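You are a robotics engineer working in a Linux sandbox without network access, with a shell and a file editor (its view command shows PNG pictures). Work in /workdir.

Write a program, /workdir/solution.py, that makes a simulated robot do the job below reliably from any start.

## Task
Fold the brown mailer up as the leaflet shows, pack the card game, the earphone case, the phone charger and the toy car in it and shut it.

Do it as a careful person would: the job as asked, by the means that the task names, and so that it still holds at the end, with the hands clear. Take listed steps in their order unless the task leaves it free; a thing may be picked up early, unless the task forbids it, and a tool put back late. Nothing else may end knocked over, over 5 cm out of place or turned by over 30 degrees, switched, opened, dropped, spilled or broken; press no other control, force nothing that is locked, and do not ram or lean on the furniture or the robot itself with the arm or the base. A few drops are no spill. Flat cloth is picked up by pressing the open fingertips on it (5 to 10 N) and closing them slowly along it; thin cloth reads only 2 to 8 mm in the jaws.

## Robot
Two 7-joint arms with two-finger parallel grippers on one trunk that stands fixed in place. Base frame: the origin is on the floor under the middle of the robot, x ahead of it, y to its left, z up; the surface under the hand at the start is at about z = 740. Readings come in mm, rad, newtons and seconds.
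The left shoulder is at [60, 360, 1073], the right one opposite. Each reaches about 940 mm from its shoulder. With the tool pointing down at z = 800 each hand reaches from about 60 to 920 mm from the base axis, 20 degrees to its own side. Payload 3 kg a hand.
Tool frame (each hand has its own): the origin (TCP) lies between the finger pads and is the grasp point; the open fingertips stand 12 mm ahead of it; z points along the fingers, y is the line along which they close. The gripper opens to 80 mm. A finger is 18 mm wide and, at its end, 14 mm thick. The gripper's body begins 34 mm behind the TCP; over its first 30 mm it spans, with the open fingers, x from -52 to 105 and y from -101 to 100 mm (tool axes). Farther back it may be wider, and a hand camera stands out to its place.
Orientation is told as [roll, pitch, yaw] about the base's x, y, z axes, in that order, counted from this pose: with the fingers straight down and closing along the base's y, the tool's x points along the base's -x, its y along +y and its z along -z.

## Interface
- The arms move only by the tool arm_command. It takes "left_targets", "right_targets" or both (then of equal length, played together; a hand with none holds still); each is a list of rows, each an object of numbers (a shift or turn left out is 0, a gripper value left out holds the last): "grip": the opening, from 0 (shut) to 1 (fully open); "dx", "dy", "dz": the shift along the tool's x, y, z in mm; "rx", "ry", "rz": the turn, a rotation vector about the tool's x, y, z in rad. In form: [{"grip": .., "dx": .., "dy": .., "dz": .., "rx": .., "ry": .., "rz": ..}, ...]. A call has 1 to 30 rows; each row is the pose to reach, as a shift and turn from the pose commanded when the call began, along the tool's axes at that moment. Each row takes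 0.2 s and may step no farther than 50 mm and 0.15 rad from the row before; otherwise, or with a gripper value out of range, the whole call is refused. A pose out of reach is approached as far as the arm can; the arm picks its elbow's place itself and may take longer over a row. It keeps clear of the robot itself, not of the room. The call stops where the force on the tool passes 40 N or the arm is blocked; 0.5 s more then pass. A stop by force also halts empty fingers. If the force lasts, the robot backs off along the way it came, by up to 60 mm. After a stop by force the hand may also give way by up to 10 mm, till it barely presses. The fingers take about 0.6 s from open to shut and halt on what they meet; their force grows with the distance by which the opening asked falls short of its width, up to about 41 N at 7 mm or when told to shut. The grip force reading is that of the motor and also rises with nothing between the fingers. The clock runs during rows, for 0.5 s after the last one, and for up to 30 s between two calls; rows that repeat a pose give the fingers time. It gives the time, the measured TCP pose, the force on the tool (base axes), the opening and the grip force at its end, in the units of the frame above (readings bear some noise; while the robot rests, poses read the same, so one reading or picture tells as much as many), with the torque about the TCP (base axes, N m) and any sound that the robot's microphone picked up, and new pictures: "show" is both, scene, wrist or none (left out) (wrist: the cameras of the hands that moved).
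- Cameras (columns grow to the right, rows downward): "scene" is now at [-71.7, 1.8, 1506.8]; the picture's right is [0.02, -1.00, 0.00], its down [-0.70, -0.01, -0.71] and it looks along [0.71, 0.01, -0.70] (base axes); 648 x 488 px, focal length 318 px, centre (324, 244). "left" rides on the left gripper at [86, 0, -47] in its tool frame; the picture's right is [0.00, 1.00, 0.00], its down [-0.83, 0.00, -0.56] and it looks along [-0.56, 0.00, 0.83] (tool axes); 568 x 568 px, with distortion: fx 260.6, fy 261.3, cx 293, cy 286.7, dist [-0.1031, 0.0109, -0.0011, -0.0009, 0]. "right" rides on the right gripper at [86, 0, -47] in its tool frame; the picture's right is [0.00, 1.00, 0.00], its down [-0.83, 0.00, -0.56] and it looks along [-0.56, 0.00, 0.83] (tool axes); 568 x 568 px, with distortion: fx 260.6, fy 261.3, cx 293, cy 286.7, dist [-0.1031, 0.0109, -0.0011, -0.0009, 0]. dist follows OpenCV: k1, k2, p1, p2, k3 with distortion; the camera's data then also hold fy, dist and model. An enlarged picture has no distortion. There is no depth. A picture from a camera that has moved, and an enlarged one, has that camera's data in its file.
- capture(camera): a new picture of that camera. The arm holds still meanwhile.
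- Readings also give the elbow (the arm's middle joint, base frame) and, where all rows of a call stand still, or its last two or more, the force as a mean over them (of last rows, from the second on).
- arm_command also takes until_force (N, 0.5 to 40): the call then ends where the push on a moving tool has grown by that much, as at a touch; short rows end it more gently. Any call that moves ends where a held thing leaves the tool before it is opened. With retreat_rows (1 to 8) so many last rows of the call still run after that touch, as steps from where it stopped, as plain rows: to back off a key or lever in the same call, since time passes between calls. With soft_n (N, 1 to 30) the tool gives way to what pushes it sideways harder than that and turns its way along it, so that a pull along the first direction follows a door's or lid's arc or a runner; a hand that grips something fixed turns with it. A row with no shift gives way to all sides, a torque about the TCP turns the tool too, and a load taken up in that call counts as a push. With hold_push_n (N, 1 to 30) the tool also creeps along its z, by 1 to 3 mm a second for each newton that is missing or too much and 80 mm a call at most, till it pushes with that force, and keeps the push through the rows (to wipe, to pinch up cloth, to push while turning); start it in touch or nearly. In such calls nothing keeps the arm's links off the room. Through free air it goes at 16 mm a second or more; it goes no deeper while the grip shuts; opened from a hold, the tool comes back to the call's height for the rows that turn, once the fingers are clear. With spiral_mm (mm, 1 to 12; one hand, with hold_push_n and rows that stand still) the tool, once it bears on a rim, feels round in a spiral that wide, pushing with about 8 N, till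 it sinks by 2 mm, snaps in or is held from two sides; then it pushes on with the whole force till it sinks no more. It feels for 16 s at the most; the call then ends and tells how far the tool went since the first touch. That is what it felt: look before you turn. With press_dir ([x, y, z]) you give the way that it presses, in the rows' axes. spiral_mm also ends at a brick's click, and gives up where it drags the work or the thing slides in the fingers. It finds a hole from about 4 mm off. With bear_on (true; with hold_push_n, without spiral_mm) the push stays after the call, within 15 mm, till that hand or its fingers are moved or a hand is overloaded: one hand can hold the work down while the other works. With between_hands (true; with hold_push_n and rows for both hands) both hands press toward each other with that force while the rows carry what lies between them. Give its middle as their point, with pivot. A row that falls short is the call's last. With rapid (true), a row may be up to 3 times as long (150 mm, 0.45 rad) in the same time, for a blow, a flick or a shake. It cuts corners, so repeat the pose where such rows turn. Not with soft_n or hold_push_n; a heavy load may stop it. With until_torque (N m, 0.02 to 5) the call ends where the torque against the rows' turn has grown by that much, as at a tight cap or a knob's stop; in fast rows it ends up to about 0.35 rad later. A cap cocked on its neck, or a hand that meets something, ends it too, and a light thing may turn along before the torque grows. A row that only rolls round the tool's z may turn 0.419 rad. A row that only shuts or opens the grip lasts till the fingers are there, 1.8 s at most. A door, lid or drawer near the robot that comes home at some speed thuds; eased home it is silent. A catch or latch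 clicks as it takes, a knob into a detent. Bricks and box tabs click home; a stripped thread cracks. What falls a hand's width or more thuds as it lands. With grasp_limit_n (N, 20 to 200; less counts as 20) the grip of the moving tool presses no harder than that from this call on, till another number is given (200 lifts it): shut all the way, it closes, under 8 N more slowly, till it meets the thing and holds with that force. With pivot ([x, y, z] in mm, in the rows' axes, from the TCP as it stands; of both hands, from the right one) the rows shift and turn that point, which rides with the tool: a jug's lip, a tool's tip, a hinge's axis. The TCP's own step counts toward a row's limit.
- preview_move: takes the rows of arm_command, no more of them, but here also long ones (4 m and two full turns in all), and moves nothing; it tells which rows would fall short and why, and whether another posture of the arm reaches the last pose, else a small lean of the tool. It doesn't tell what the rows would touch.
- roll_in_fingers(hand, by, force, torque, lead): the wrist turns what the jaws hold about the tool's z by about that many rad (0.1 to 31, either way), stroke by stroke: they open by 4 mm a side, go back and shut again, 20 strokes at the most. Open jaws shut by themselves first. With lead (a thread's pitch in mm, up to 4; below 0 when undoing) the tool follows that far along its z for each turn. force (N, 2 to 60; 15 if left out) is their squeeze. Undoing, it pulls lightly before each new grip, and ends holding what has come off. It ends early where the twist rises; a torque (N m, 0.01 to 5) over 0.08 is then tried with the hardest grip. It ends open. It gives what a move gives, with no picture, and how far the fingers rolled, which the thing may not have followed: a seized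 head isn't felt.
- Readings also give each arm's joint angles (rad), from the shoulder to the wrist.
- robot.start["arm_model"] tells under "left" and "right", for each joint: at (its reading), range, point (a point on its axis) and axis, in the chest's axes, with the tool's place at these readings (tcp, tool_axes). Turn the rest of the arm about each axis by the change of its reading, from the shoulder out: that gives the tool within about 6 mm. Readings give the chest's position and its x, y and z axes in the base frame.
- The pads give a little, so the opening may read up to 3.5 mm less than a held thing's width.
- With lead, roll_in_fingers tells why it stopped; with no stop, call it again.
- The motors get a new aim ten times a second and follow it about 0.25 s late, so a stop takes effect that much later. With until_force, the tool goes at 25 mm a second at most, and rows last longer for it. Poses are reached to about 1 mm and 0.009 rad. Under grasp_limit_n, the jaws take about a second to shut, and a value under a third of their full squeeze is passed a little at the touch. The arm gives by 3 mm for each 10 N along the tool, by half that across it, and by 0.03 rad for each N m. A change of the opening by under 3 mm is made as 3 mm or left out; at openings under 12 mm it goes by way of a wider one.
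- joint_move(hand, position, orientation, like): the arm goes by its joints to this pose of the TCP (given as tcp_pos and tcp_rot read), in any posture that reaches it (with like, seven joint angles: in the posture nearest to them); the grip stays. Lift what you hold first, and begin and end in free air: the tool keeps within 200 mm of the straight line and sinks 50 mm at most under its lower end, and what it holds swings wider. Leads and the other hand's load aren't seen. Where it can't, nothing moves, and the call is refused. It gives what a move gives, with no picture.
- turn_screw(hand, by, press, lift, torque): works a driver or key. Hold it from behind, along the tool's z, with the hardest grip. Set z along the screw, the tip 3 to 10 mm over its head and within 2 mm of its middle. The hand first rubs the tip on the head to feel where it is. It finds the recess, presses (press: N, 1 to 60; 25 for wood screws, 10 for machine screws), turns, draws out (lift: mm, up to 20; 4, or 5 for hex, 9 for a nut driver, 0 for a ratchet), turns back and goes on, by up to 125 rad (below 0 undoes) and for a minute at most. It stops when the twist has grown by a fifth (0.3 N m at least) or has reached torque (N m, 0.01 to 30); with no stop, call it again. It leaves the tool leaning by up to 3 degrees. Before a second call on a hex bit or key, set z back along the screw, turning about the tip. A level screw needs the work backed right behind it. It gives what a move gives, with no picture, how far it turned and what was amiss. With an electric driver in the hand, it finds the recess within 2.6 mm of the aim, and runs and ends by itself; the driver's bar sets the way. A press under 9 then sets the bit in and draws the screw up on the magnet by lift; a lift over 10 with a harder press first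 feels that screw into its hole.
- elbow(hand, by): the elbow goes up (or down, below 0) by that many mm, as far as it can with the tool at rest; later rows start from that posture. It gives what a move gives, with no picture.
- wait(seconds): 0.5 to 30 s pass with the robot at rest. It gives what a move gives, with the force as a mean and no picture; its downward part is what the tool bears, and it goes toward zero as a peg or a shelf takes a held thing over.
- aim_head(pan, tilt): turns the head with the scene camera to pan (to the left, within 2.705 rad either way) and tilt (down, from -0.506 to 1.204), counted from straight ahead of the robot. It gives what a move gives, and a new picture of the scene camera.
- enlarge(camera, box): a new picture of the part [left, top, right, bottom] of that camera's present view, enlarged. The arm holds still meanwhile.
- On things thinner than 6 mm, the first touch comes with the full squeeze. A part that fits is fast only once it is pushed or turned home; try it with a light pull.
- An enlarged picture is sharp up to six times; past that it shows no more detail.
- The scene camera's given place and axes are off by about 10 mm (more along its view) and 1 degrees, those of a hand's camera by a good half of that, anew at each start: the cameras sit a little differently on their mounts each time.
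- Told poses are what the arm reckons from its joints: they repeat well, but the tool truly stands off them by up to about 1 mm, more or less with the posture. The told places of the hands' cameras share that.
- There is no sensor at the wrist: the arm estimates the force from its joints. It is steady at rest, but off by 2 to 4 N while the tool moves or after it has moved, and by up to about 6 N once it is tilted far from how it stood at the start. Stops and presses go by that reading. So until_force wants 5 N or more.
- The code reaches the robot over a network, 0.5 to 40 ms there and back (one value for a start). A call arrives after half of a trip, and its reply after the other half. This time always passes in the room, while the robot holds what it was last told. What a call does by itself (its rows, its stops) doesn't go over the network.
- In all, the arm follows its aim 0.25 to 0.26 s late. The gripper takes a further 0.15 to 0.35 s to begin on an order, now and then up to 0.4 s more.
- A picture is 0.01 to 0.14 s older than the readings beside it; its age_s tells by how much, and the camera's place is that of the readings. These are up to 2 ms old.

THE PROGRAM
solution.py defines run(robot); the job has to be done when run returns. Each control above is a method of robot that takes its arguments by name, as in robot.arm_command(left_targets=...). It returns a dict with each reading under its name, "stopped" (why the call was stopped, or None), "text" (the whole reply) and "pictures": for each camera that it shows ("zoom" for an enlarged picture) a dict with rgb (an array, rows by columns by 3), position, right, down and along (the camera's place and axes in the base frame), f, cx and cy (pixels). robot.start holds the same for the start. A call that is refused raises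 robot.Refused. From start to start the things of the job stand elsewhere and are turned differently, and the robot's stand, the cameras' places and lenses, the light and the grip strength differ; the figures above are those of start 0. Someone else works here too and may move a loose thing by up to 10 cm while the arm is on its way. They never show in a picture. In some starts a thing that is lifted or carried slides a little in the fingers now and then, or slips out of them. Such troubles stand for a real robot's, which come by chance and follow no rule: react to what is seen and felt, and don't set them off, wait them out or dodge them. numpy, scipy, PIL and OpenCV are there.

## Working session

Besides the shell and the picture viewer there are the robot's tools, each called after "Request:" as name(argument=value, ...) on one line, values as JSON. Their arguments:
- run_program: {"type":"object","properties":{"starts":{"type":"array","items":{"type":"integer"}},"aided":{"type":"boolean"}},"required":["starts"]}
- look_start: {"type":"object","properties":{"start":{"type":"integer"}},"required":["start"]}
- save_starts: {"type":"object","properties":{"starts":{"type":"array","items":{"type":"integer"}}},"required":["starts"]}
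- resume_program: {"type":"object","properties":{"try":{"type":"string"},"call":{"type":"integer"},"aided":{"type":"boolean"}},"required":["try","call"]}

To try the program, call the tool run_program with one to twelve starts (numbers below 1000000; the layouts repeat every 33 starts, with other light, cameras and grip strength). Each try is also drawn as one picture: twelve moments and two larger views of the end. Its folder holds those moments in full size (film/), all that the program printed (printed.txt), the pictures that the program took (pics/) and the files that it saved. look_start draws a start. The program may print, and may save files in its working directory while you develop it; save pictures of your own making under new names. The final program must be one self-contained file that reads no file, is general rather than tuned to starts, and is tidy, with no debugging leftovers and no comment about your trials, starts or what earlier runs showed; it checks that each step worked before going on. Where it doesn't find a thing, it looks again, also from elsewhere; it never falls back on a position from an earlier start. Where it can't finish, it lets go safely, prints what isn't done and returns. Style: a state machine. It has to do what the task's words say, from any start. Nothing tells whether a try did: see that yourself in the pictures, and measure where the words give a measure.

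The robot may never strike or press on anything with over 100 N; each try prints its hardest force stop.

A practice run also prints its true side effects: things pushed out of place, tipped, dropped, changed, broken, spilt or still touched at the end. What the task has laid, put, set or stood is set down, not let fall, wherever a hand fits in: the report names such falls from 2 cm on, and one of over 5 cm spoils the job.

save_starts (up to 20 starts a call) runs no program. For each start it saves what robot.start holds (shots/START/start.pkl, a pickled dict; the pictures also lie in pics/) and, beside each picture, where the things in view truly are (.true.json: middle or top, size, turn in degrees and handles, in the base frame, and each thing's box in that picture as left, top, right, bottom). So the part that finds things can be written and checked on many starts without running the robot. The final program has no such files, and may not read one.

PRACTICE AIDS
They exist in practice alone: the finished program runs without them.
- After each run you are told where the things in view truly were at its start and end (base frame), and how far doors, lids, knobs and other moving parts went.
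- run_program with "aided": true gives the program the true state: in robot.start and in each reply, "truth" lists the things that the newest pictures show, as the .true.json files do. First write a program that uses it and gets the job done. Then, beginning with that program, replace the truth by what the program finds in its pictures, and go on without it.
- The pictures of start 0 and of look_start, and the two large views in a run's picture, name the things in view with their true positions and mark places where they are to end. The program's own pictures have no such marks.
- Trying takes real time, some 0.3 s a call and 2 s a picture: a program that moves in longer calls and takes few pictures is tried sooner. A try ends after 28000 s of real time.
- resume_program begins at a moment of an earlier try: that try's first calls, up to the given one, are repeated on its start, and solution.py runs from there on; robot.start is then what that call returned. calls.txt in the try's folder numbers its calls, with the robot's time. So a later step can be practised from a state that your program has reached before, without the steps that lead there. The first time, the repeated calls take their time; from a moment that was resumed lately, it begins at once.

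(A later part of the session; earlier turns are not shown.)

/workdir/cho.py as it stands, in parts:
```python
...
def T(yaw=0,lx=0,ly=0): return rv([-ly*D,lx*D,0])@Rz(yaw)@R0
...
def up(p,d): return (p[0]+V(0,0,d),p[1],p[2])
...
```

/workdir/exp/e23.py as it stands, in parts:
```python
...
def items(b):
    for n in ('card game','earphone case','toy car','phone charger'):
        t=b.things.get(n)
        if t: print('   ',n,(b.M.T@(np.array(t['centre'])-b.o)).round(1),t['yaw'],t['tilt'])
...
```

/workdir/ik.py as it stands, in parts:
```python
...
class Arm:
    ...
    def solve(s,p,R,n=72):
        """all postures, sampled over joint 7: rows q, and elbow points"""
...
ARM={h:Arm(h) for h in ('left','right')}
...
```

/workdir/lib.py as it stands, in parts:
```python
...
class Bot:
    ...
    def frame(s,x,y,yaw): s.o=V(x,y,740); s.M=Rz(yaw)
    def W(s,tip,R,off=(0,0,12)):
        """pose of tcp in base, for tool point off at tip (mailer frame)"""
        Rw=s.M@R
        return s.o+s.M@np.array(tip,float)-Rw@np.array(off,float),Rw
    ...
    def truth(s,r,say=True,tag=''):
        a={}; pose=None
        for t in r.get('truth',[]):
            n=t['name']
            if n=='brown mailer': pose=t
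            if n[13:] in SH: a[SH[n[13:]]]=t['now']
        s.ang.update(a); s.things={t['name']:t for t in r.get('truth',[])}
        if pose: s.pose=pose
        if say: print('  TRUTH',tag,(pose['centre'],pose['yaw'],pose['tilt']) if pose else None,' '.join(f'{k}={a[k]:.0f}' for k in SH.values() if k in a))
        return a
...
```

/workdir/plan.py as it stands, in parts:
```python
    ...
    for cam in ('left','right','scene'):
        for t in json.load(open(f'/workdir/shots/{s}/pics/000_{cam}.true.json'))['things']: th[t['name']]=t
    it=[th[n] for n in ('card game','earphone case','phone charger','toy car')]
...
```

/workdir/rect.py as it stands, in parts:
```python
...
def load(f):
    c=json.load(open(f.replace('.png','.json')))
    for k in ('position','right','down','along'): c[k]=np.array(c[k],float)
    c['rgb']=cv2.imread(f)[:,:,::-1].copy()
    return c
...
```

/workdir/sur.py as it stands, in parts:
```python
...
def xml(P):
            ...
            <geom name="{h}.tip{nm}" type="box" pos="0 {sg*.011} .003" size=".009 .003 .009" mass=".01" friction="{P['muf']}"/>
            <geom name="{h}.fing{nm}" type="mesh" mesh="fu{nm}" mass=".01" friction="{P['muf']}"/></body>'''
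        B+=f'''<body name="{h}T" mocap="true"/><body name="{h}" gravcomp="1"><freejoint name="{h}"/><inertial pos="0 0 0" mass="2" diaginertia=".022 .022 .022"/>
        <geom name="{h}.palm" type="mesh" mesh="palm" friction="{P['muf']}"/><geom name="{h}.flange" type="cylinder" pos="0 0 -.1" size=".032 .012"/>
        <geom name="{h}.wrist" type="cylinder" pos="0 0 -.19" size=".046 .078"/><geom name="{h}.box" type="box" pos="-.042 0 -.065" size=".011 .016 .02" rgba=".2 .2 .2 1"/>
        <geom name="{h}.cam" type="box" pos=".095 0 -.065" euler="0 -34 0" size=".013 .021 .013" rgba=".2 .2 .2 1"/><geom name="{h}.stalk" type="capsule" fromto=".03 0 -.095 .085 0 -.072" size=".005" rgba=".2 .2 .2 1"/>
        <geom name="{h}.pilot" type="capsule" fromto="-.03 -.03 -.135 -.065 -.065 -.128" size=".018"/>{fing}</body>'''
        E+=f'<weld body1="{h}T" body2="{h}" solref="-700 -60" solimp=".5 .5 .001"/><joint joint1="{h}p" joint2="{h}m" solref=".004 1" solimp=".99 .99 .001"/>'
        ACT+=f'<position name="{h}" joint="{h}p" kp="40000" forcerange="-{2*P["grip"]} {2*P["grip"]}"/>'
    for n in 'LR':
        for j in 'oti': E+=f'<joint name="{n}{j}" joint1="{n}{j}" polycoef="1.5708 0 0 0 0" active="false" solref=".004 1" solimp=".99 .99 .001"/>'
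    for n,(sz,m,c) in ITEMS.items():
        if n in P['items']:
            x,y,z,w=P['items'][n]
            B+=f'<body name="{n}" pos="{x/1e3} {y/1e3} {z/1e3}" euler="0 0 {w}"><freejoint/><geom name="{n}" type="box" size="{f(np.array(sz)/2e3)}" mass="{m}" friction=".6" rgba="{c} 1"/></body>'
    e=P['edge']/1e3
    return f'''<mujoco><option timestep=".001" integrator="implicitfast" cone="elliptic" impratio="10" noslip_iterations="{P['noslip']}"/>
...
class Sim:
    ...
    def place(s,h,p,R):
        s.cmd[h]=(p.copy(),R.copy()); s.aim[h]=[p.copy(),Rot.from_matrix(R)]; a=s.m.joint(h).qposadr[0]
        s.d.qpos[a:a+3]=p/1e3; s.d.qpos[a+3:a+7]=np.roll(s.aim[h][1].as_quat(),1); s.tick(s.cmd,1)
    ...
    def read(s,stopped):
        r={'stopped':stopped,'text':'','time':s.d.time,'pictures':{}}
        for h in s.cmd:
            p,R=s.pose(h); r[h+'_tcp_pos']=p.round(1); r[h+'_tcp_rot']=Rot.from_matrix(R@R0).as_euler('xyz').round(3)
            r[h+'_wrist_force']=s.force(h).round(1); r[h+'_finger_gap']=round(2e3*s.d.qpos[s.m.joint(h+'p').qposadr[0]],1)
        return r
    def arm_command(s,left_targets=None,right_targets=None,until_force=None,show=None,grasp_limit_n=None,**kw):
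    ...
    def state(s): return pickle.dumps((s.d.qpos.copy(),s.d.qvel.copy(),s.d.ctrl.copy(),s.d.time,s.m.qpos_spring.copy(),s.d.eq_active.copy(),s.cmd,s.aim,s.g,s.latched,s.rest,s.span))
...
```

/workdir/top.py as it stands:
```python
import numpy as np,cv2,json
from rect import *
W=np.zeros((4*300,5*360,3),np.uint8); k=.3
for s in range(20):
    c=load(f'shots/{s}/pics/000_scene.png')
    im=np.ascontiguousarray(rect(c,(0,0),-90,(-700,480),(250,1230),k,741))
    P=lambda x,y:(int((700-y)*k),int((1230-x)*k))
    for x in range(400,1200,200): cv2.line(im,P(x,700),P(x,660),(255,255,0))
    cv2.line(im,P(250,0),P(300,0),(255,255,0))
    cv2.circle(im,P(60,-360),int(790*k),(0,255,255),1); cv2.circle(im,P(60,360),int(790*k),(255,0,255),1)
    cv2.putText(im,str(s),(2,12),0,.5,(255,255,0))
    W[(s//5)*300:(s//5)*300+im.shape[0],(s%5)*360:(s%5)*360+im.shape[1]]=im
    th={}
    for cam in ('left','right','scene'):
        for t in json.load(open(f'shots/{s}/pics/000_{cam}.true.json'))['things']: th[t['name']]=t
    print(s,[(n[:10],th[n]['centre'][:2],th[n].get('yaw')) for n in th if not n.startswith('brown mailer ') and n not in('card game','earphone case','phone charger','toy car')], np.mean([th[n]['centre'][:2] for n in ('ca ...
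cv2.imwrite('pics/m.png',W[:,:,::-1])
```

```bash
cd /workdir && cut -c1-200 runs/023_start3/printed.txt | head -24; cut -c1-200 runs/024_start3/printed.txt | head -8; head -20 exp/e13.py; python top.py
```

```text
 t=4 l tip[88.3 70.3  7.2] F[-0.9 -0.2  4.8] g0.0 r tip[-87.6 -70.1   7.4] F[-2.5  0.3  5.3] g0.0
 t=9 l tip[-156.4  179.5    7.2] F[5.5 1.8 8.4] g0.0 r tip[ 0.  17.7  7.7] F[-4.2 -5.3 10.8] g0.0
  TRUTH drag ([531.0, 151.0, 742.0], 64.0, 0) Lo=0 F=-0 B=-0 lid=0 tuck=0 LFe=0 LBe=0 RBe=0 Lw=0 Rw=0
 t=12 r tip[-60.2  30.6  60.4] F[-0.9  1.7  0.6] g30.0 l tip[ 60.2 200.8  59.9] F[ 0.7 -0.   0.1] g0.0
   TXT ['stops so far: 1, the hardest at 41 N', 'stopped in row 4 (right hand): the force on the tool passed its limit at 41 N (the readings are from after the stop); the commanded pose is now the mea
 t=13 r tip[-60.7  40.    3.5] F[-0.3  1.2  0. ] g30.0
   TXT ['stops so far: 1, the hardest at 41 N']
 t=15 l tip[ 59.6 197.9 -23.8] F[-1.9 -1.4 11.4] g0.0
  TRUTH 20 ([528.0, 157.0, 752.0], 67.0, 6) Lo=6 Lt=0 Li=0 B=-2 lid=-30 tuck=0 LFe=6 LBe=6 RBe=0 Rw=8
   OFF left 23.6 0.11
   TXT ['left hand out of reach, approached as far as the arm can: row 2 (row 2: joint 6 at its end (1 is at the shoulder); short by 10.0 mm and 0.052 rad)', 'stops so far: 1, the hardest at 41 N']
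 t=16 l tip[ 58.9 193.5 -33.5] F[-4.   0.7 11.4] g0.0
  TRUTH 40 ([527.0, 160.0, 754.0], 69.0, 8) Lo=8 Lt=0 Li=0 B=-2 lid=-41 tuck=0 LBe=7 RBe=0 Lw=0 Rw=10
   OFF left 51.7 0.278
   TXT ['left hand out of reach, approached as far as the arm can: row 1 (row 1: joint 6 at its end (1 is at the shoulder); short by 12.0 mm and 0.07 rad)', 'stops so far: 1, the hardest at 41 N']
 t=17 l tip[ 58.8 192.7 -34.3] F[-3.3  1.8 10.2] g0.0
  TRUTH 60 ([527.0, 161.0, 754.0], 69.0, 8) Lo=8 Lt=0 Li=0 B=-2 lid=-43 tuck=0 LBe=7 RBe=0 Lw=0 Rw=10
   OFF left 78.4 0.454
   TXT ['left hand out of reach, approached as far as the arm can: row 1 (row 1: joint 6 at its end (1 is at the shoulder); short by 12.0 mm and 0.07 rad)', 'stops so far: 1, the hardest at 41 N']
 t=18 l tip[ 58.9 192.4 -34.8] F[-3.7  2.8  9.6] g0.0
  TRUTH 80 ([527.0, 161.0, 754.0], 69.0, 8) Lo=8 Lt=0 Li=0 B=-2 lid=-43 tuck=0 LBe=7 RBe=0 Lw=0 Rw=10
   OFF left 79.4 0.245
   TXT ['left hand out of reach, approached as far as the arm can: row 1 (row 1: joint 6 at its end (1 is at the shoulder); short by 16.0 mm and 0.105 rad)', 'stops so far: 1, the hardest at 41 N']
 t=18 l tip[ 59.  192.5 -35.1] F[-3.4  2.8  9.4] g0.0
 t=8 l tip[-121.7  219.7    7.1] F[ 2.9 -0.9  5.5] g0.0 r tip[-137.9   33.1    7.4] F[ 1.4 -1.8  4.9] g0.0
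  TRUTH drag ([465.0, 146.0, 742.0], 3.0, 0) F=-0 B=-0 lid=-0 tuck=0 LFe=0 RFe=0 LBe=0 RBe=0 Lw=0 Rw=0
 t=12 l tip[ 15.9 121.5   7.2] F[ 2.  -0.7  3.9] g0.0 r tip[  0.4 -64.6   7.4] F[-0.2 -1.9  3.7] g0.0
  TRUTH drag ([453.0, 149.0, 742.0], 0.0, 0) Ro=0 F=-0 B=-0 lid=0 tuck=0 LFe=0 RFe=0 RBe=0 Lw=0 Rw=0
 t=18 l tip[30.1 40.3  5.7] F[-5.4 -0.3 21.7] g70.3 r tip[ -57.5 -127.2  -19.4] F[-1.2  0.3  0.3] g0.0
 t=21 r tip[-57.7 -52.7  39.7] F[-10.1 -29.4   5.9] g0.0
  TRUTH 120 ([456.0, 161.0, 758.0], -2.0, 17) Lo=-0 Lt=-0 Ro=3 Rt=-0 F=49 B=17 lid=0 LFe=0 RFe=-0 RBe=0
 t=23 l tip[ 29.7 160.6  69.9] F[0.4 1.2 0.2] g70.3
def drag(b,x,y,w,step=14):
    x0,y0,w0=b.pose['centre'][0],b.pose['centre'][1],b.pose['yaw']
    a=(90-(w0+w)/2)*D; u=V(np.cos(a),np.sin(a),0)*122
    def at(f,z):
        o=V(x0+(x-x0)*f,y0+(y-y0)*f,740+z); M=Rz(w0+(w-w0)*f); out={}
        for h,s in (('left',1),('right',-1)):
            R=T(0,0,20*s); out[h]=(o+s*M@u-R@V(0,14*s,12),R,0)
        return out
    def go(l,**kw): b.run({h:[p[h] for p in l] for h in HANDS},**kw)
    go([at(0,70),at(0,9)],say=False,step=48)
    go([at(0,0)],step=5)
    go([at(f,0) for f in np.linspace(0,1,9)[1:]],step=step)
    go([at(1,30)],step=20,say=False)
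    b.look('drag',size=260,reframe=True)
def run(robot):
    b=Bot(robot); b.truth(robot.start,say=False); b.frame(*b.pose['centre'][:2],3.3)
    drag(b,524,150,90)
    P,H='left','right'
    b.run({H:[b.W((-60,30,60),T(-90))+(30,)],P:[b.W((60,200,60),T(-90))]})
    b.to(H,(-60,40,-2),T(-90),step=20)
0 [('brown mail', [711.0, 263.0], 32.0), ('lost prope', [691.0, -215.0], -29.0)] [ 690. -213.]
1 [('brown mail', [601.0, 210.0], -100.0), ('lost prope', [653.0, -154.0], 118.0)] [ 652. -155.]
2 [('brown mail', [654.0, 127.0], -40.0)] [ 653. -224.]
3 [('brown mail', [608.0, 56.0], 3.0)] [ 709. -308.]
4 [('brown mail', [656.0, 186.0], 12.0), ('lost prope', [707.0, -167.0], 136.0)] [ 706. -169.]
5 [('brown mail', [606.0, 231.0], -96.0), ('lost prope', [639.0, -106.0], -93.0)] [ 641. -105.]
6 [('brown mail', [687.0, 45.0], 35.0)] [ 712. -252.]
7 [('brown mail', [697.0, 344.0], -26.0), ('lost prope', [793.0, 27.0], 76.0)] [792.  26.]
8 [('brown mail', [651.0, 183.0], 38.0), ('lost prope', [655.0, -140.0], -131.0)] [ 657. -140.]
9 [('brown mail', [640.0, 240.0], -19.0), ('lost prope', [747.0, -95.0], 81.0)] [746. -96.]
10 [('brown mail', [678.0, 263.0], 11.0), ('lost prope', [671.0, -3.0], 155.0)] [670.  -5.]
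11 [('brown mail', [615.0, 218.0], -11.0)] [ 729. -232.]
12 [('brown mail', [547.0, 221.0], -98.0)] [ 646. -122.]
13 [('brown mail', [619.0, 233.0], -99.0), ('lost prope', [627.0, -129.0], 134.0)] [ 626. -131.]
14 [('brown mail', [544.0, 226.0], -76.0), ('lost prope', [611.0, -187.0], -37.0)] [ 611. -185.]
15 [('brown mail', [569.0, 243.0], -57.0), ('lost prope', [596.0, -167.0], -5.0)] [ 596. -165.]
16 [('brown mail', [562.0, 345.0], -93.0), ('lost prope', [648.0, -4.0], 19.0)] [646.  -3.]
17 [('brown mail', [599.0, 222.0], -44.0)] [ 733. -180.]
18 [('brown mail', [639.0, 239.0], -70.0)] [ 712. -144.]
19 [('brown mail', [589.0, 134.0], 39.0), ('lost prope', [604.0, -227.0], -10.0)] [ 603. -225.]
```

View /workdir/pics/m.png

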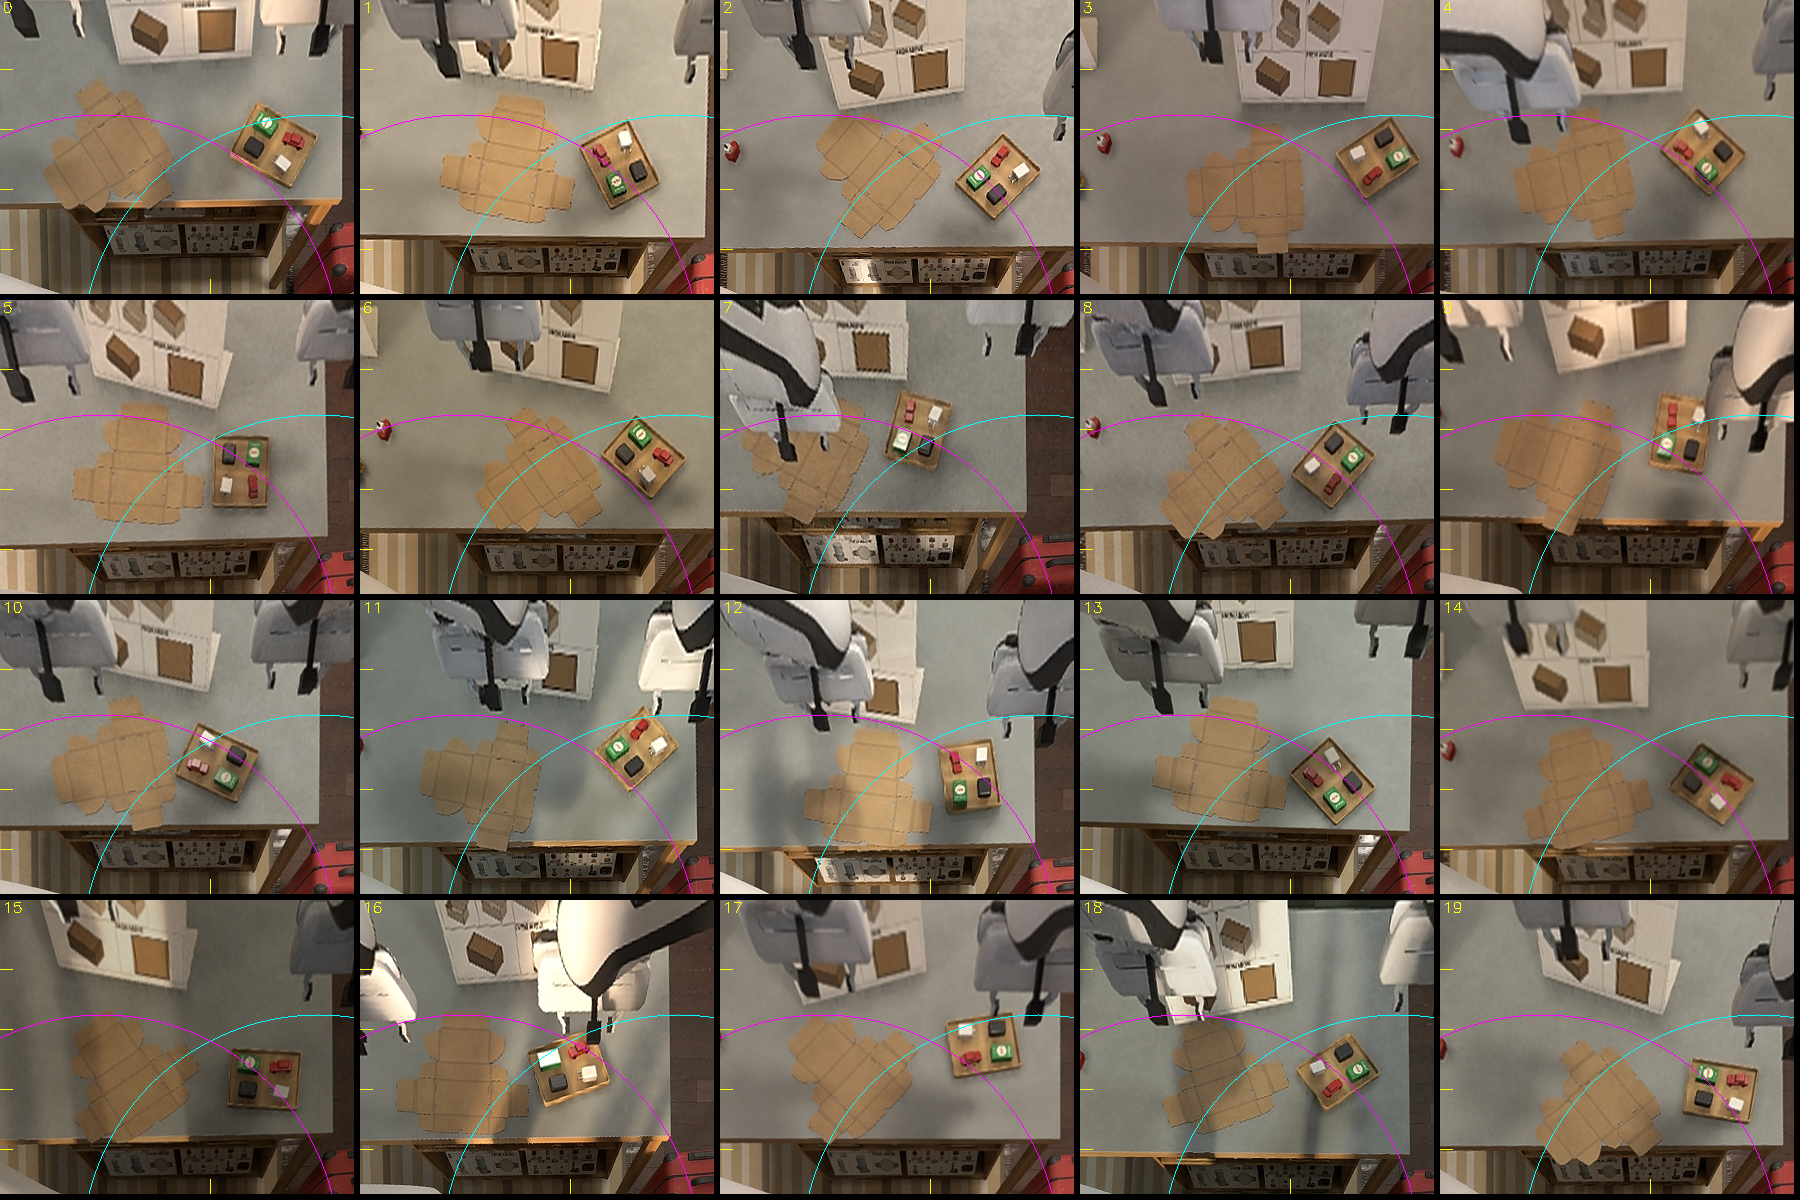

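```bash
cd /workdir && mkdir -p src && cat > src/a_geometry.py <<'E'
"""Folds a flat mailer, packs four things in it and shuts it.

Lengths are in mm and angles in degrees. Most poses are given in the mailer's frame: the origin
lies on the table under the middle of its base, x points to its right, y to its lid and z up.
"""
from collections import namedtuple

import cv2
import numpy as np
from scipy.spatial.transform import Rotation

TABLE_Z = 740.0
LEFT, RIGHT = -1, 1
HAND = {LEFT: "left", RIGHT: "right"}


class StepFailed(Exception):
    """A step did not go as it should."""


# ---------------------------------------------------------------- geometry

def vec(*values):
    return np.array(values, float)


def cos_sin(angle):
    return vec(np.cos(np.radians(angle)), np.sin(np.radians(angle)))


def turn(x=0.0, y=0.0, z=0.0):
    """The matrix of a rotation vector."""
    return cv2.Rodrigues(np.radians(vec(x, y, z)))[0]


def wrap(angle):
    return (angle + 180) % 360 - 180


def onto_table(points, places):
    """Base x and y of points in a thing's frame, for one place (x, y, yaw) or for many."""
    points, places = np.asarray(points, float), np.asarray(places, float)[..., None, :]
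    c, s = cos_sin(places[..., 2])
    x, y = points[:, 0], points[:, 1]
    return np.stack([places[..., 0] + c * x - s * y, places[..., 1] + s * x + c * y], -1)


def into_frame(points, place):
    """The reverse of onto_table, for one place."""
    return (np.asarray(points, float)[..., :2] - place[:2]) @ turn(z=place[2])[:2, :2]


def rectangle(x0, x1, y0, y1):
    return np.array([(x0, y0), (x1, y0), (x1, y1), (x0, y1)], float)


def along_outline(corners, spacing):
    """Points along a polygon's sides, and the side's direction at each."""
    points, directions = [], []
    for a, b in zip(corners, np.roll(corners, -1, 0)):
        length = np.linalg.norm(b - a)
        count = max(1, int(length / spacing))
        points.append(a + np.outer((np.arange(count) + 0.5) / count, b - a))
        directions.append(np.tile((b - a) / length, (count, 1)))
    return np.vstack(points), np.vstack(directions)


# ---------------------------------------------------------------- shapes

class Panel:
    """A convex slab that may hang on another by a hinge, as it lies when all is flat."""

    def __init__(self, outline, parent=None, hinge=(0, 0), axis=(0, 0), bottom=0.0, top=3.0):
        self.outline, self.parent = np.array(outline, float), parent
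        self.hinge, self.axis = vec(*hinge, (bottom + top) / 2), vec(*axis, 0)
        points, directions = along_outline(self.outline, 7)
        self.corners = np.vstack([np.insert(self.outline, 2, z, 1) for z in (bottom, top)])
        self.points = np.vstack([np.insert(points, 2, z, 1) for z in (bottom, top)])
        self.directions = np.tile(np.insert(directions, 2, 0, 1), (2, 1))


def mailer_panels():
    ear = np.array([(90, 61.5), (143, 61.5), (143, 97), (118, 111), (90, 113)])
    wing = np.array([(82, 117), (96, 121), (110, 131), (122, 146), (131, 165), (131, 201), (82, 218)])
    inner = np.array([(158.3, -54.3), (214.5, -51), (214.5, 51), (158.3, 54.3)])
    tuck = [(-77, 224.4), (77, 224.4), (77, 257), (71, 271), (57, 277), (-57, 277), (-71, 271), (-77, 257)]
    panels = {
        "base": Panel(rectangle(-93.3, 93.3, -56.5, 56.5)),
        "front": Panel(rectangle(-90, 90, -114.5, -56.5), "base", (0, -56.5), (-1, 0)),
        "back": Panel(rectangle(-90, 90, 56.5, 114.4), "base", (0, 56.5), (1, 0)),
        "lid": Panel(rectangle(-82, 82, 114.4, 224.4), "back", (0, 114.4), (1, 0)),
        "tuck": Panel(tuck, "lid", (0, 224.4), (1, 0)),
    }
    for side, name in HAND.items():
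        for part, outline, parent, hinge in (
                ("front ear", ear * (1, -1), "front", 90), ("back ear", ear, "back", 90),
                ("wall", rectangle(93.3, 151.3, -57.5, 57.5), "base", 93.3),
                ("top", rectangle(151.3, 158.3, -54.5, 54.5), f"{name} wall", 151.3),
                ("inner wall", inner, f"{name} top", 158.3), ("wing", wing, "lid", 82)):
            panels[f"{name} {part}"] = Panel(outline * (side, 1), parent, (side * hinge, 0), (0, -side))
    return panels


def block(length, width, height, floor=0.0):
    outline = rectangle(-length / 2, length / 2, -width / 2, width / 2)
    return {"base": Panel(outline, bottom=floor, top=floor + height)}


MAILER = mailer_panels()
TRAY_SIZE = vec(180, 225, 16)
TRAY = block(*TRAY_SIZE)


def panel_frames(shape, state):
    """Each panel's rotation and shift into the base frame. A state holds x, y, yaw and hinge angles."""
    frames = {}
    for name, panel in shape.items():
        if panel.parent is None:
            frames[name] = turn(z=state["yaw"]), vec(state["x"], state["y"], TABLE_Z)
        else:
            axes, shift = frames[panel.parent]
            fold = turn(*panel.axis * state.get(name, 0.0))
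            frames[name] = axes @ fold, shift + axes @ (panel.hinge - fold @ panel.hinge)
    return frames


def placed(shape, state, what):
    """The corners or outline points of all panels in the base frame, panel by panel."""
    return [getattr(shape[name], what) @ axes.T + shift for name, (axes, shift) in panel_frames(shape, state).items()]


def place_of(state):
    return vec(state["x"], state["y"], state["yaw"])


def put_at(state, place):
    return dict(state, x=place[0], y=place[1], yaw=place[2])

E
cat > src/b_vision.py <<'E'

# ---------------------------------------------------------------- vision

class View:
    """A picture and its camera. The mount is how the camera sits off its told place: shift, then turn."""

    def __init__(self, camera, picture, mounts):
        self.camera, self.mounts = camera, mounts
        self.position = np.array(picture["position"], float)
        self.axes = np.array([picture[name] for name in ("right", "down", "along")], float)
        self.focal = vec(picture["f"], picture.get("fy", picture["f"]))
        self.centre = vec(picture["cx"], picture["cy"])
        self.distortion = vec(0, 0, 0, 0, 0) if picture.get("dist") is None else vec(*picture["dist"])
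        self.rgb = cv2.GaussianBlur(np.asarray(picture["rgb"], np.float32), (0, 0), 0.7)

    def balance(self, table_points):
        """Scales the colours so that the table, which most of these points lie on, is grey and 100 bright."""
        colours = self.colours(self.project(table_points))
        colours = colours[colours.min(1) > 20]
        if len(colours) > 30:
            colours = colours[warmth(colours) <= np.percentile(warmth(colours), 70)]
            self.rgb *= 100 / (np.median(colours / colours.mean(1, keepdims=True), 0) * np.median(colours.mean(1)))
        return self

    def eye(self):
        return self.position + self.mounts[self.camera][:3] @ self.axes

    def project(self, points, mount=None):
        """Where points lie in the picture, in pixels from its centre and without distortion."""
        mount = self.mounts[self.camera] if mount is None else mount
        local = ((points - self.position) @ self.axes.T - mount[:3]) @ turn(*mount[3:])
        return local[..., :2] / np.maximum(local[..., 2:], 10) * self.focal

    def colours(self, spots):
        """The colours at a table of such spots; black outside the picture."""
        k1, k2, p1, p2, k3 = self.distortion
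        x, y = np.moveaxis(np.clip(spots / self.focal, -2, 2), -1, 0)
        r2 = x * x + y * y
        gain = 1 + r2 * (k1 + r2 * (k2 + r2 * k3))
        bent = np.stack([x * gain + 2 * p1 * x * y + p2 * (r2 + 2 * x * x),
                         y * gain + 2 * p2 * x * y + p1 * (r2 + 2 * y * y)], -1)
        pixels = (bent * self.focal + self.centre - 0.5).astype(np.float32)
        colours = cv2.remap(self.rgb, pixels.reshape(len(pixels), -1, 2), None, cv2.INTER_LINEAR)
        return colours.reshape(*spots.shape[:-1], 3)

    def from_above(self, area, cell, height=0.0):
        """The picture as a map of a level plane. The area is x0, x1, y0, y1; rows run along y."""
        x, y = np.meshgrid(np.arange(*area[:2], cell), np.arange(*area[2:], cell))
        return self.colours(self.project(np.stack([x, y, np.full(x.shape, TABLE_Z + height)], -1)))


def warmth(colours):
    return (colours[..., 0] - colours[..., 2]) / (colours[..., 0] + colours[..., 2] + 8)


def is_brown(colours):
    red, green, blue = np.moveaxis(colours, -1, 0)
    return (warmth(colours) > 0.13) & (green > 0.55 * red) & (green < red)


def search(shape, state, view, looks_like, area, yaws, cell, height=0.0):
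    """The place in an area where the shape best covers what has its colour, and a score up to 1."""
    eye, middle = view.eye(), vec(np.mean(area[:2]), np.mean(area[2:]))

    def shadows(yaw):
        corners = placed(shape, put_at(state, (*middle, yaw)), "corners")
        return [(eye + (c - eye) * (eye[2] - TABLE_Z - height) / (eye[2] - c[:, 2:]))[:, :2] - middle for c in corners]

    outlines = {yaw: shadows(yaw) for yaw in yaws}
    half = int(max(np.abs(np.vstack(o)).max() for o in outlines.values()) / cell) + 7
    wide = np.add(area, half * cell * vec(-1, 1, -1, 1))
    match = looks_like(view.from_above(wide, cell, height)).astype(np.float32)
    best = -1.0, None
    for yaw, outline in outlines.items():
        inside = np.zeros((2 * half + 1,) * 2, np.uint8)
        for corners in outline:
            cv2.fillConvexPoly(inside, cv2.convexHull(np.int32((corners / cell + half) * 16)), 1, shift=4)
        around = cv2.dilate(inside, np.ones((11, 11), np.uint8)) - inside
        scores = cv2.matchTemplate(match, np.float32(inside / inside.sum() - around / around.sum()), cv2.TM_CCORR)
        _, score, _, (column, row) = cv2.minMaxLoc(scores)
        if score > best[0]:
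            best = score, vec(area[0] + column * cell, area[2] + row * cell, wrap(yaw))
    return best[1], best[0]


def silhouette(shape, state, view):
    """The shape's outline points that stand against the background: their numbers, spots and outward normals."""
    frames = panel_frames(shape, state)
    points = np.vstack(placed(shape, state, "points"))
    directions = np.vstack([panel.directions @ frames[name][0].T for name, panel in shape.items()])
    spots = view.project(points)
    normals = (view.project(points + directions) - spots)[:, ::-1] * (1, -1)
    normals /= np.linalg.norm(normals, axis=1, keepdims=True) + 1e-9
    probes = spots + np.multiply.outer(vec(0.15, 2, 4, -0.15, -2, -4), normals)
    covered = np.zeros(probes.shape[:2], bool)
    for corners in placed(shape, state, "corners"):
        hull = cv2.convexHull(np.float32(view.project(corners)))[:, 0]
        inward = (np.roll(hull, -1, 0) - hull)[:, ::-1] * (-1, 1)
        covered |= (probes @ inward.T >= (hull * inward).sum(1)).all(-1)
    ahead, behind = ~covered[:3].any(0), ~covered[3:].any(0)
    normals[behind] *= -1
    numbers = np.flatnonzero((ahead != behind) & (view.colours(spots).sum(1) > 0))
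    return numbers, spots[numbers], normals[numbers]


def find_edges(view, spots, normals, reach):
    """How far out along each normal brown gives way to grey, and whether it does so within reach."""
    steps = np.arange(-reach - 3, reach + 3.1, 0.5)
    colours = view.colours(spots[:, None] + steps[:, None] * normals[:, None])
    warm, rows = warmth(colours), np.arange(len(spots))
    inside, outside = warm[:, :-8], warm[:, 8:]
    drop = (inside - outside) * ((inside > 0.11) & (outside < 0.6 * inside) & (colours[:, 8:].min(-1) > 22))
    best = np.argmax(drop * (1 - 0.5 * (steps[4:-4] / reach) ** 2).clip(0), 1)
    window = best[:, None] + np.arange(9)
    profile = (colours[..., 0] - colours[..., 2])[rows[:, None], window]
    slope = np.clip(-np.diff(profile), 0, None) ** 2 + 1e-9
    offsets = (slope * (steps[window[:, 1:]] - 0.25)).sum(1) / slope.sum(1)
    return offsets, drop[rows, best] > 0.07


Fit = namedtuple("Fit", "state share spread")


def fit(shape, state, views, doubt, reaches=(14, 8, 5, 3), calibrate=()):
    """Moves a brown shape until its outline lies on the edges in the views.

    Doubt tells by how much each free entry of the state may be off. The mounts of the cameras named
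    under calibrate are fitted too. The result has the share of the outline that was found in place,
    and how uncertain each free entry remains.
    """
    mounts, names = views[0].mounts, list(doubt)
    first = np.r_[[state.get(name, 0.0) for name in names], np.zeros(6 * len(calibrate))]
    values = np.concatenate([first[:len(names)], *(mounts[camera] for camera in calibrate)])
    scale = np.r_[list(doubt.values()), np.tile(vec(8, 8, 12, 1, 1, 1), len(calibrate))]

    def unpack(values):
        tried = dict(mounts, **dict(zip(calibrate, values[len(names):].reshape(-1, 6))))
        return dict(state, **dict(zip(names, values))), tried

    def misses(values):
        now, tried = unpack(values)
        points = np.vstack(placed(shape, now, "points"))
        return np.concatenate([((view.project(points[numbers], tried[view.camera]) - edges) * normals).sum(1)
                               for view, numbers, edges, normals in matches])

    for reach in reaches:
        matches, expected = [], 0
        for view in views:
            numbers, spots, normals = silhouette(shape, unpack(values)[0], view)
            if len(numbers):
                offsets, found = find_edges(view, spots, normals, reach)
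                matches.append((view, numbers[found], (spots + offsets[:, None] * normals)[found], normals[found]))
                expected += len(numbers)
        if not matches:
            return Fit(state, 0.0, doubt)
        miss = misses(values)
        slopes = np.array([(misses(values + 0.05 * step) - miss) / 0.05 for step in np.eye(len(values))]).T
        change = np.zeros(len(values))
        for width in reach * vec(0.8, 0.5, 0.35, 0.25, 0.25):
            weighted = slopes.T / (1 + ((miss + slopes @ change) / width) ** 2) ** 2 / (6 + reach)
            certainty = weighted @ slopes + np.diag(scale ** -2.0)
            change = -np.linalg.solve(certainty, weighted @ miss + (values - first) / scale ** 2)
        values = values + change
        mounts.update(unpack(values)[1])
    share = np.sum(np.abs(misses(values)) < 1.5) / expected
    return Fit(unpack(values)[0], share, dict(zip(names, np.sqrt(np.diag(np.linalg.inv(certainty))))))


def find_table_edge(view, beyond):
    """The table's near edge as x at y = 0 and its slope, looked for nearer than the x given."""
    area, cell = (250, beyond, -250, 550), 2
    colours = view.from_above(area, cell)
    table = (np.abs(warmth(colours)) < 0.1) & (colours.mean(-1) > 40)
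    lightness = np.log(colours + 8)
    step = np.abs(lightness[:, 4:] - lightness[:, :-4]).sum(-1).clip(0, 1.2)
    grey_beyond = cv2.blur(table.astype(np.float32), (21, 1), anchor=(0, 0))
    strength = step * grey_beyond[:, 4:]
    ys, best = np.arange(area[2], area[3], cell), (0.0, None)
    for slope in np.arange(-0.12, 0.12, 0.003):
        shear = np.array([[1, slope, slope * ys[0] / cell], [0, 1, 0]])
        line = cv2.warpAffine(strength, shear, strength.shape[::-1], flags=cv2.INTER_LINEAR | cv2.WARP_INVERSE_MAP).mean(0)
        best = max(best, (line.max(), (area[0] + (line.argmax() + 2) * cell, slope)), key=lambda pair: pair[0])
    return best[1] if best[0] > 0.15 else None

E
cat > vt.py <<'E'
"""helpers for offline vision tests"""
import json,pickle,time,sys,glob
exec(open('/workdir/src/a_geometry.py').read()+open('/workdir/src/b_vision.py').read())
np.set_printoptions(precision=2,suppress=True,linewidth=200)
def loadpic(f):
    c=json.load(open(f.replace('.png','.json'))); c['rgb']=cv2.imread(f)[:,:,::-1].copy(); return c
def newmounts(): return {c:np.zeros(6) for c in ('left','right','scene')}
def grid(x0,x1,y0,y1,n=30): return np.array([(x,y,740.) for x in np.linspace(x0,x1,n) for y in np.linspace(y0,y1,n)])
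def truth(s):
    th={}
    for cam in ('left','right','scene'):
        for t in json.load(open(f'/workdir/shots/{s}/pics/000_{cam}.true.json'))['things']: th[t['name']]=t
    return th
def overlay(view,shape,state,reach=3,k=1.5,crop=None):
    h,w=view.rgb.shape[:2]; X,Y=np.meshgrid(np.arange(0,w,1/k),np.arange(0,h,1/k)); sp=np.stack([X,Y],-1)-view.centre
    im=np.ascontiguousarray(np.clip(view.colours(sp)*1.3,0,255).astype(np.uint8)[...,::-1])
    n,s,nm=silhouette(shape,state,view); o,f=find_edges(view,s,nm,reach)
    for p,ff,oo in zip(s,f,o): cv2.circle(im,tuple(np.int32((p+view.centre)*k*16)),16,(0,255,0) if ff and abs(oo)<1.5 else (0,0,255),-1,shift=4)
    return im
def sheet(ims,cols,out='/workdir/pics/m.png'):
    h=max(i.shape[0] for i in ims); w=max(i.shape[1] for i in ims); W=np.zeros((h*((len(ims)+cols-1)//cols),w*cols,3),np.uint8)
    for k,i in enumerate(ims): W[k//cols*h:k//cols*h+i.shape[0],k%cols*w:k%cols*w+i.shape[1]]=i
    cv2.imwrite(out,W)
E
cat > v1.py <<'E'
from vt import *
EDGE=[563,440,413,420,420,443,463,523,477,497,477,427,423,483,410,443,437,437,380,410]
for s in range(20):
    st=pickle.load(open(f'shots/{s}/start.pkl','rb')); th=truth(s); M=newmounts(); t=time.process_time()
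    vs={c:View(c,p,M).balance(grid(560,900,-250,600)) for c,p in st['pictures'].items()}
    pl,sc=search(MAILER,{},vs['scene'],is_brown,(400,900,-200,600),range(0,360,6),5); t1=time.process_time()
    F=fit(MAILER,put_at({},pl),[vs['scene']],dict(x=20,y=20,yaw=8),(6,4,3)); t2=time.process_time()
    m=th['brown mailer']; tr=vec(*m['centre'][:2],m['yaw'])
    tp,ts=search(TRAY,{},vs['scene'],is_brown,(450,950,-500,150),range(0,180,6),5); T=th.get('lost property tray')
    e=find_table_edge(vs['scene'],pl[0]); t3=time.process_time()
    print(s,m['centre'][2],pl-tr,'%.2f'%sc,place_of(F.state)-tr,'%.2f'%F.share,'| tray',tp,'%.2f'%ts,T and (T['centre'],T['yaw']%180),'| edge',np.array(e),EDGE[s],'| %.2f %.2f %.2f'%(t1-t,t2-t1,t3-t2))
E
python v1.py
```

```text
0 741.0 [44. 27.  4.] 0.73 [42.39 24.89  1.41] 0.63 | tray [ 735. -205.  150.] 0.68 ([691.0, -215.0, 748.0], 151.0) | edge [562.    -0.01] 563 | 0.20 0.03 0.08
1 741.0 [24.  0. -2.] 0.93 [20.57 -1.98 -0.58] 0.93 | tray [ 670. -160.  120.] 0.72 ([653.0, -154.0, 748.0], 118.0) | edge [442.     0.01] 440 | 0.20 0.03 0.05
2 741.0 [-24.   8.  -2.] 0.91 [-23.78   4.32  -0.1 ] 0.99 | tray [ 635. -225.   48.] 0.67 None | edge [408.    -0.01] 413 | 0.20 0.03 0.05
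3 741.0 [-3. 14.  3.] 0.85 [-7.15 15.47  0.37] 0.83 | tray [ 695. -295.   36.] 0.65 None | edge [420.     0.01] 420 | 0.17 0.03 0.05
4 741.0 [-1. -6.  0.] 0.88 [-1.31 -5.61  0.32] 0.98 | tray [ 715. -175.  138.] 0.73 ([707.0, -167.0, 748.0], 136.0) | edge [430.    -0.02] 420 | 0.18 0.03 0.06
5 741.0 [-1.  9.  0.] 0.93 [-0.18  8.1   1.97] 1.00 | tray [ 650. -100.   90.] 0.73 ([639.0, -106.0, 748.0], 87.0) | edge [434.    -0.03] 443 | 0.17 0.03 0.05
6 741.0 [-7. 10.  1.] 0.80 [-8.68  9.32  0.1 ] 0.93 | tray [ 700. -245.  138.] 0.64 None | edge [470.   0.] 463 | 0.18 0.03 0.06
7 741.0 [ 3. 11.  2.] 0.52 [-2.72 12.86 -0.33] 0.58 | tray [785.  45.  78.] 0.72 ([793.0, 27.0, 748.0], 76.0) | edge [526.   0.] 523 | 0.17 0.03 0.06
8 741.0 [9. 2. 4.] 0.69 [ 9.15 -1.96  0.6 ] 0.79 | tray [ 675. -140.   48.] 0.67 ([655.0, -140.0, 748.0], 49.0) | edge [490.    -0.02] 477 | 0.18 0.03 0.06
9 741.0 [35.  0.  1.] 0.81 [33.16 -1.33 -0.1 ] 0.86 | tray [ 775. -100.   78.] 0.69 ([747.0, -95.0, 748.0], 81.0) | edge [498.     0.02] 497 | 0.17 0.03 0.06
10 741.0 [  7. -13.   1.] 0.85 [  5.7  -15.45   0.12] 0.91 | tray [680. -20. 156.] 0.65 ([671.0, -3.0, 748.0], 155.0) | edge [482.    -0.01] 477 | 0.18 0.03 0.06
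11 741.0 [-10.   7.  -1.] 0.84 [-8.71  9.51 -0.08] 0.83 | tray [ 725. -215.   42.] 0.72 None | edge [426.  -0.] 427 | 0.18 0.03 0.06
12 741.0 [-12. -16.   2.] 0.74 [-16.24  -9.13   0.64] 0.86 | tray [ 630. -130.   96.] 0.68 None | edge [416.    -0.01] 423 | 0.22 0.03 0.05
13 741.0 [ 6.  2. -3.] 0.89 [ 4.64  0.69 -1.38] 0.88 | tray [ 620. -140.  132.] 0.64 ([627.0, -129.0, 748.0], 134.0) | edge [470.     0.03] 483 | 0.17 0.03 0.05
14 741.0 [ -4. -11.  -2.] 0.73 [ -9.38 -15.99  -0.09] 0.79 | tray [ 605. -205.  144.] 0.66 ([611.0, -187.0, 748.0], 143.0) | edge [424.    -0.02] 410 | 0.17 0.03 0.04
15 741.0 [21. -3.  3.] 0.80 [15.99  2.61  1.02] 0.80 | tray [ 625. -175.  174.] 0.67 ([596.0, -167.0, 748.0], 175.0) | edge [446.    -0.02] 443 | 0.17 0.03 0.05
16 741.0 [13. 10.  3.] 0.88 [ 8.92 13.8   0.55] 0.99 | tray [660.  10.  18.] 0.66 ([648.0, -4.0, 748.0], 19.0) | edge [426.    -0.01] 437 | 0.17 0.03 0.05
17 741.0 [11.  3.  2.] 0.84 [8.83 5.36 0.62] 0.94 | tray [ 740. -175.    6.] 0.67 None | edge [434.   0.] 437 | 0.17 0.03 0.05
18 741.0 [-59. -24.  -2.] 0.81 [-46.84 -16.32  -1.22] 0.42 | tray [ 650. -165.   36.] 0.60 None | edge [374.     0.01] 380 | 0.17 0.03 0.05
19 741.0 [-24.  -9.  -3.] 0.71 [-20.06  -4.87  -0.34] 0.78 | tray [ 585. -230.  168.] 0.69 ([604.0, -227.0, 748.0], 170.0) | edge [410.   0.] 410 | 0.17 0.03 0.05
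```

```bash
cd /workdir && cat > src/c_arms.py <<'E'

# ---------------------------------------------------------------- poses

Pose = namedtuple("Pose", "position axes gap")
POINTING_DOWN = np.diag([-1.0, 1.0, -1.0])
TIP, CAMERA_EDGE, FAR_EDGE = (0, 0, 12), (9, 0, 12), (-9, 0, 12)


def tool(yaw=0.0, lean_x=0.0, lean_y=0.0):
    """Tool axes. At yaw 0 the camera is toward -x and the jaws close along y; the hand leans toward +x and +y."""
    return turn(-lean_y, lean_x) @ turn(z=yaw) @ POINTING_DOWN


def pose(at, axes, gap=None, point=TIP):
    """The pose that brings a point of the tool to a place."""
    return Pose(vec(*at) - axes @ vec(*point), axes, gap)


def sided(side, at, yaw, out=0.0, back=0.0, gap=None, point=TIP):
    """A pose as given for the right side, mirrored for the left."""
    axes = tool(90 + side * (yaw - 90), side * out, back)
    return pose(vec(*at) * (side, 1, 1), axes, gap, vec(*point) * (1, side, 1))


def shifted(p, x=0.0, y=0.0, z=0.0):
    return p._replace(position=p.position + (x, y, z))


def drawn_back(p, distance):
    return shifted(p, *-distance * p.axes[:, 2])


def swung(p, centre, x=0.0, y=0.0, z=0.0):
    rotation = turn(x, y, z)
    return Pose(rotation @ (p.position - centre) + centre, rotation @ p.axes, p.gap)


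def opened(p, gap):
    return p._replace(gap=gap)


def from_frame(p, place):
    """A pose in a thing's frame as one in the base frame."""
    return shifted(swung(p, np.zeros(3), z=place[2]), place[0], place[1], TABLE_Z)


def to_frame(p, place):
    return swung(shifted(p, -place[0], -place[1], -TABLE_Z), np.zeros(3), z=-place[2])


def rotation_between(a, b):
    return Rotation.from_matrix(a.axes.T @ b.axes).as_rotvec()


# ---------------------------------------------------------------- the arms

class Arms:
    """Moves the hands along poses that are given in the frame at self.place."""

    ROW_TURN, CALL_ROWS, CALL_TURN = 0.13, 30, 2.9

    def __init__(self, robot):
        self.robot, self.reading = robot, robot.start
        self.place = vec(0, 0, 0)
        self.aim = {side: self.measured(side) for side in HAND}
        self.clicks = 0

    def measured(self, side):
        axes = Rotation.from_euler("xyz", self.reading[f"{HAND[side]}_tcp_rot"]).as_matrix() @ POINTING_DOWN
        return Pose(vec(*self.reading[f"{HAND[side]}_tcp_pos"]), axes, None)

    def here(self, side, gap=None):
        return opened(to_frame(self.aim[side], self.place), gap)

    def gap(self, side):
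        return self.reading[f"{HAND[side]}_finger_gap"]

    def wait(self, seconds):
        self.reading = self.robot.wait(seconds=seconds)

    def move(self, ways, step=40.0, **options):
        """Plays a list of poses for each hand named, in rows of at most `step` mm (one number, or one for each pose).

        Returns whether the hands met something, where that is asked for by until_force.
        """
        length = max(map(len, ways.values()))
        ways = {side: [from_frame(p, self.place) for p in way + way[-1:] * (length - len(way))]
                for side, way in ways.items()}
        steps = np.resize(step, length)
        while True:
            rows, reached = self.rows(ways, steps)
            stopped, done = self.send(rows, options)
            ways = {side: way[reached[done]:] for side, way in ways.items()}
            steps = steps[reached[done]:]
            if stopped and "left the tool" not in stopped:
                if "until_force" in options:
                    return True
                raise StepFailed(f"a hand was stopped: {stopped}")
            if not len(steps):
                return False

    def rows(self, ways, steps):
        """The rows of the next call, and how many poses of the ways are reached after each number of rows."""
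        rows, reached, last = [], [0], dict(self.aim)
        for number, step in enumerate(steps):
            legs = {side: (way[number].position - last[side].position, rotation_between(last[side], way[number]))
                    for side, way in ways.items()}
            count = int(np.ceil(max(max(np.linalg.norm(shift) / step, np.linalg.norm(spin) / self.ROW_TURN, 1)
                                    for shift, spin in legs.values()) - 1e-6))
            for part in np.arange(1, count + 1) / count:
                row = {side: Pose(last[side].position + part * shift, last[side].axes @ turn(*np.degrees(part * spin)),
                                  ways[side][number].gap) for side, (shift, spin) in legs.items()}
                if len(rows) == self.CALL_ROWS or any(
                        np.linalg.norm(rotation_between(self.aim[side], row[side])) > self.CALL_TURN for side in row):
                    return rows, reached
                rows.append(row)
                reached.append(number + (part == 1))
            last = rows[-1]
        return rows, reached

    def send(self, rows, options):
        """One call. Returns why it stopped, if it did, and how many of its rows are done."""
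        targets = {}
        for side in rows[0]:
            begin, listed = self.aim[side], []
            for row in rows:
                numbers = np.r_[begin.axes.T @ (row[side].position - begin.position), rotation_between(begin, row[side])]
                listed.append(dict(zip(("dx", "dy", "dz", "rx", "ry", "rz"), map(float, numbers))))
                if row[side].gap is not None:
                    listed[-1]["grip"] = float(np.clip(row[side].gap / 80, 0, 1))
            targets[f"{HAND[side]}_targets"] = listed
        self.reading = self.robot.arm_command(**targets, **options)
        lines = self.reading["text"].splitlines()
        self.clicks += sum(line.count("click") for line in lines if line.startswith("heard"))
        stopped = self.reading["stopped"]
        for side, wanted in rows[-1].items():
            found = self.measured(side)
            astray = (np.linalg.norm(found.position - wanted.position) > 22
                      or np.linalg.norm(rotation_between(found, wanted)) > 0.1)
            self.aim[side] = found if stopped or astray else wanted
            if astray and not stopped:
                stopped = f"the {HAND[side]} hand fell short"
        at_row = re.search(r"stopped in row (\d+)", self.reading["text"])
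        return stopped, int(at_row.group(1)) - 1 if at_row else len(rows)

E
sed -i 's/^from collections import namedtuple/import re\nfrom collections import namedtuple/' src/a_geometry.py
grep -h -m3 -i "short\|out of reach" runs/03[34]*/printed.txt | cut -c1-400; sed -n 1,3p runs/035_start3/calls.txt; grep -n "stopped\|left the tool" runs/035_start3/calls.txt | cut -c1-300; python - <<'E'
from ik import *
print(ARM['left'].lim, ARM['right'].lim); print(ARM['left'].P, ARM['left'].tcp)
E
```

```text
   TXT ['right hand out of reach, approached as far as the arm can: row 7 (row 7: the arm would meet the other arm; short by 3.0 mm and 0.052 rad)']
1 2.9 s arm_command
2 3.9 s arm_command
3 7.6 s arm_command
[[-2.86234  2.86234]
 [-1.72788  1.72788]
 [-2.86234  2.86234]
 [ 0.10472  3.03687]
 [-2.86234  2.86234]
 [-0.57596  3.12414]
 [-3.64774  2.07694]] [[-2.86234  2.86234]
 [-1.72788  1.72788]
 [-2.86234  2.86234]
 [ 0.10472  3.03687]
 [-2.86234  2.86234]
 [-0.57596  3.12414]
 [-3.64774  2.07694]]
[[  60.          360.         1073.        ]
 [  60.          360.         1073.        ]
 [  59.98449569  360.02554076 1389.04259065]
 [ 142.52620845  359.97744837 1388.98478713]
 [  60.01319598  360.02298388 1772.97924112]
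 [  60.01319598  360.02298388 1772.97924112]
 [ -27.95832688  360.04830607 1879.99699911]] [ -27.94816113  360.01476175 1979.99704297]
```

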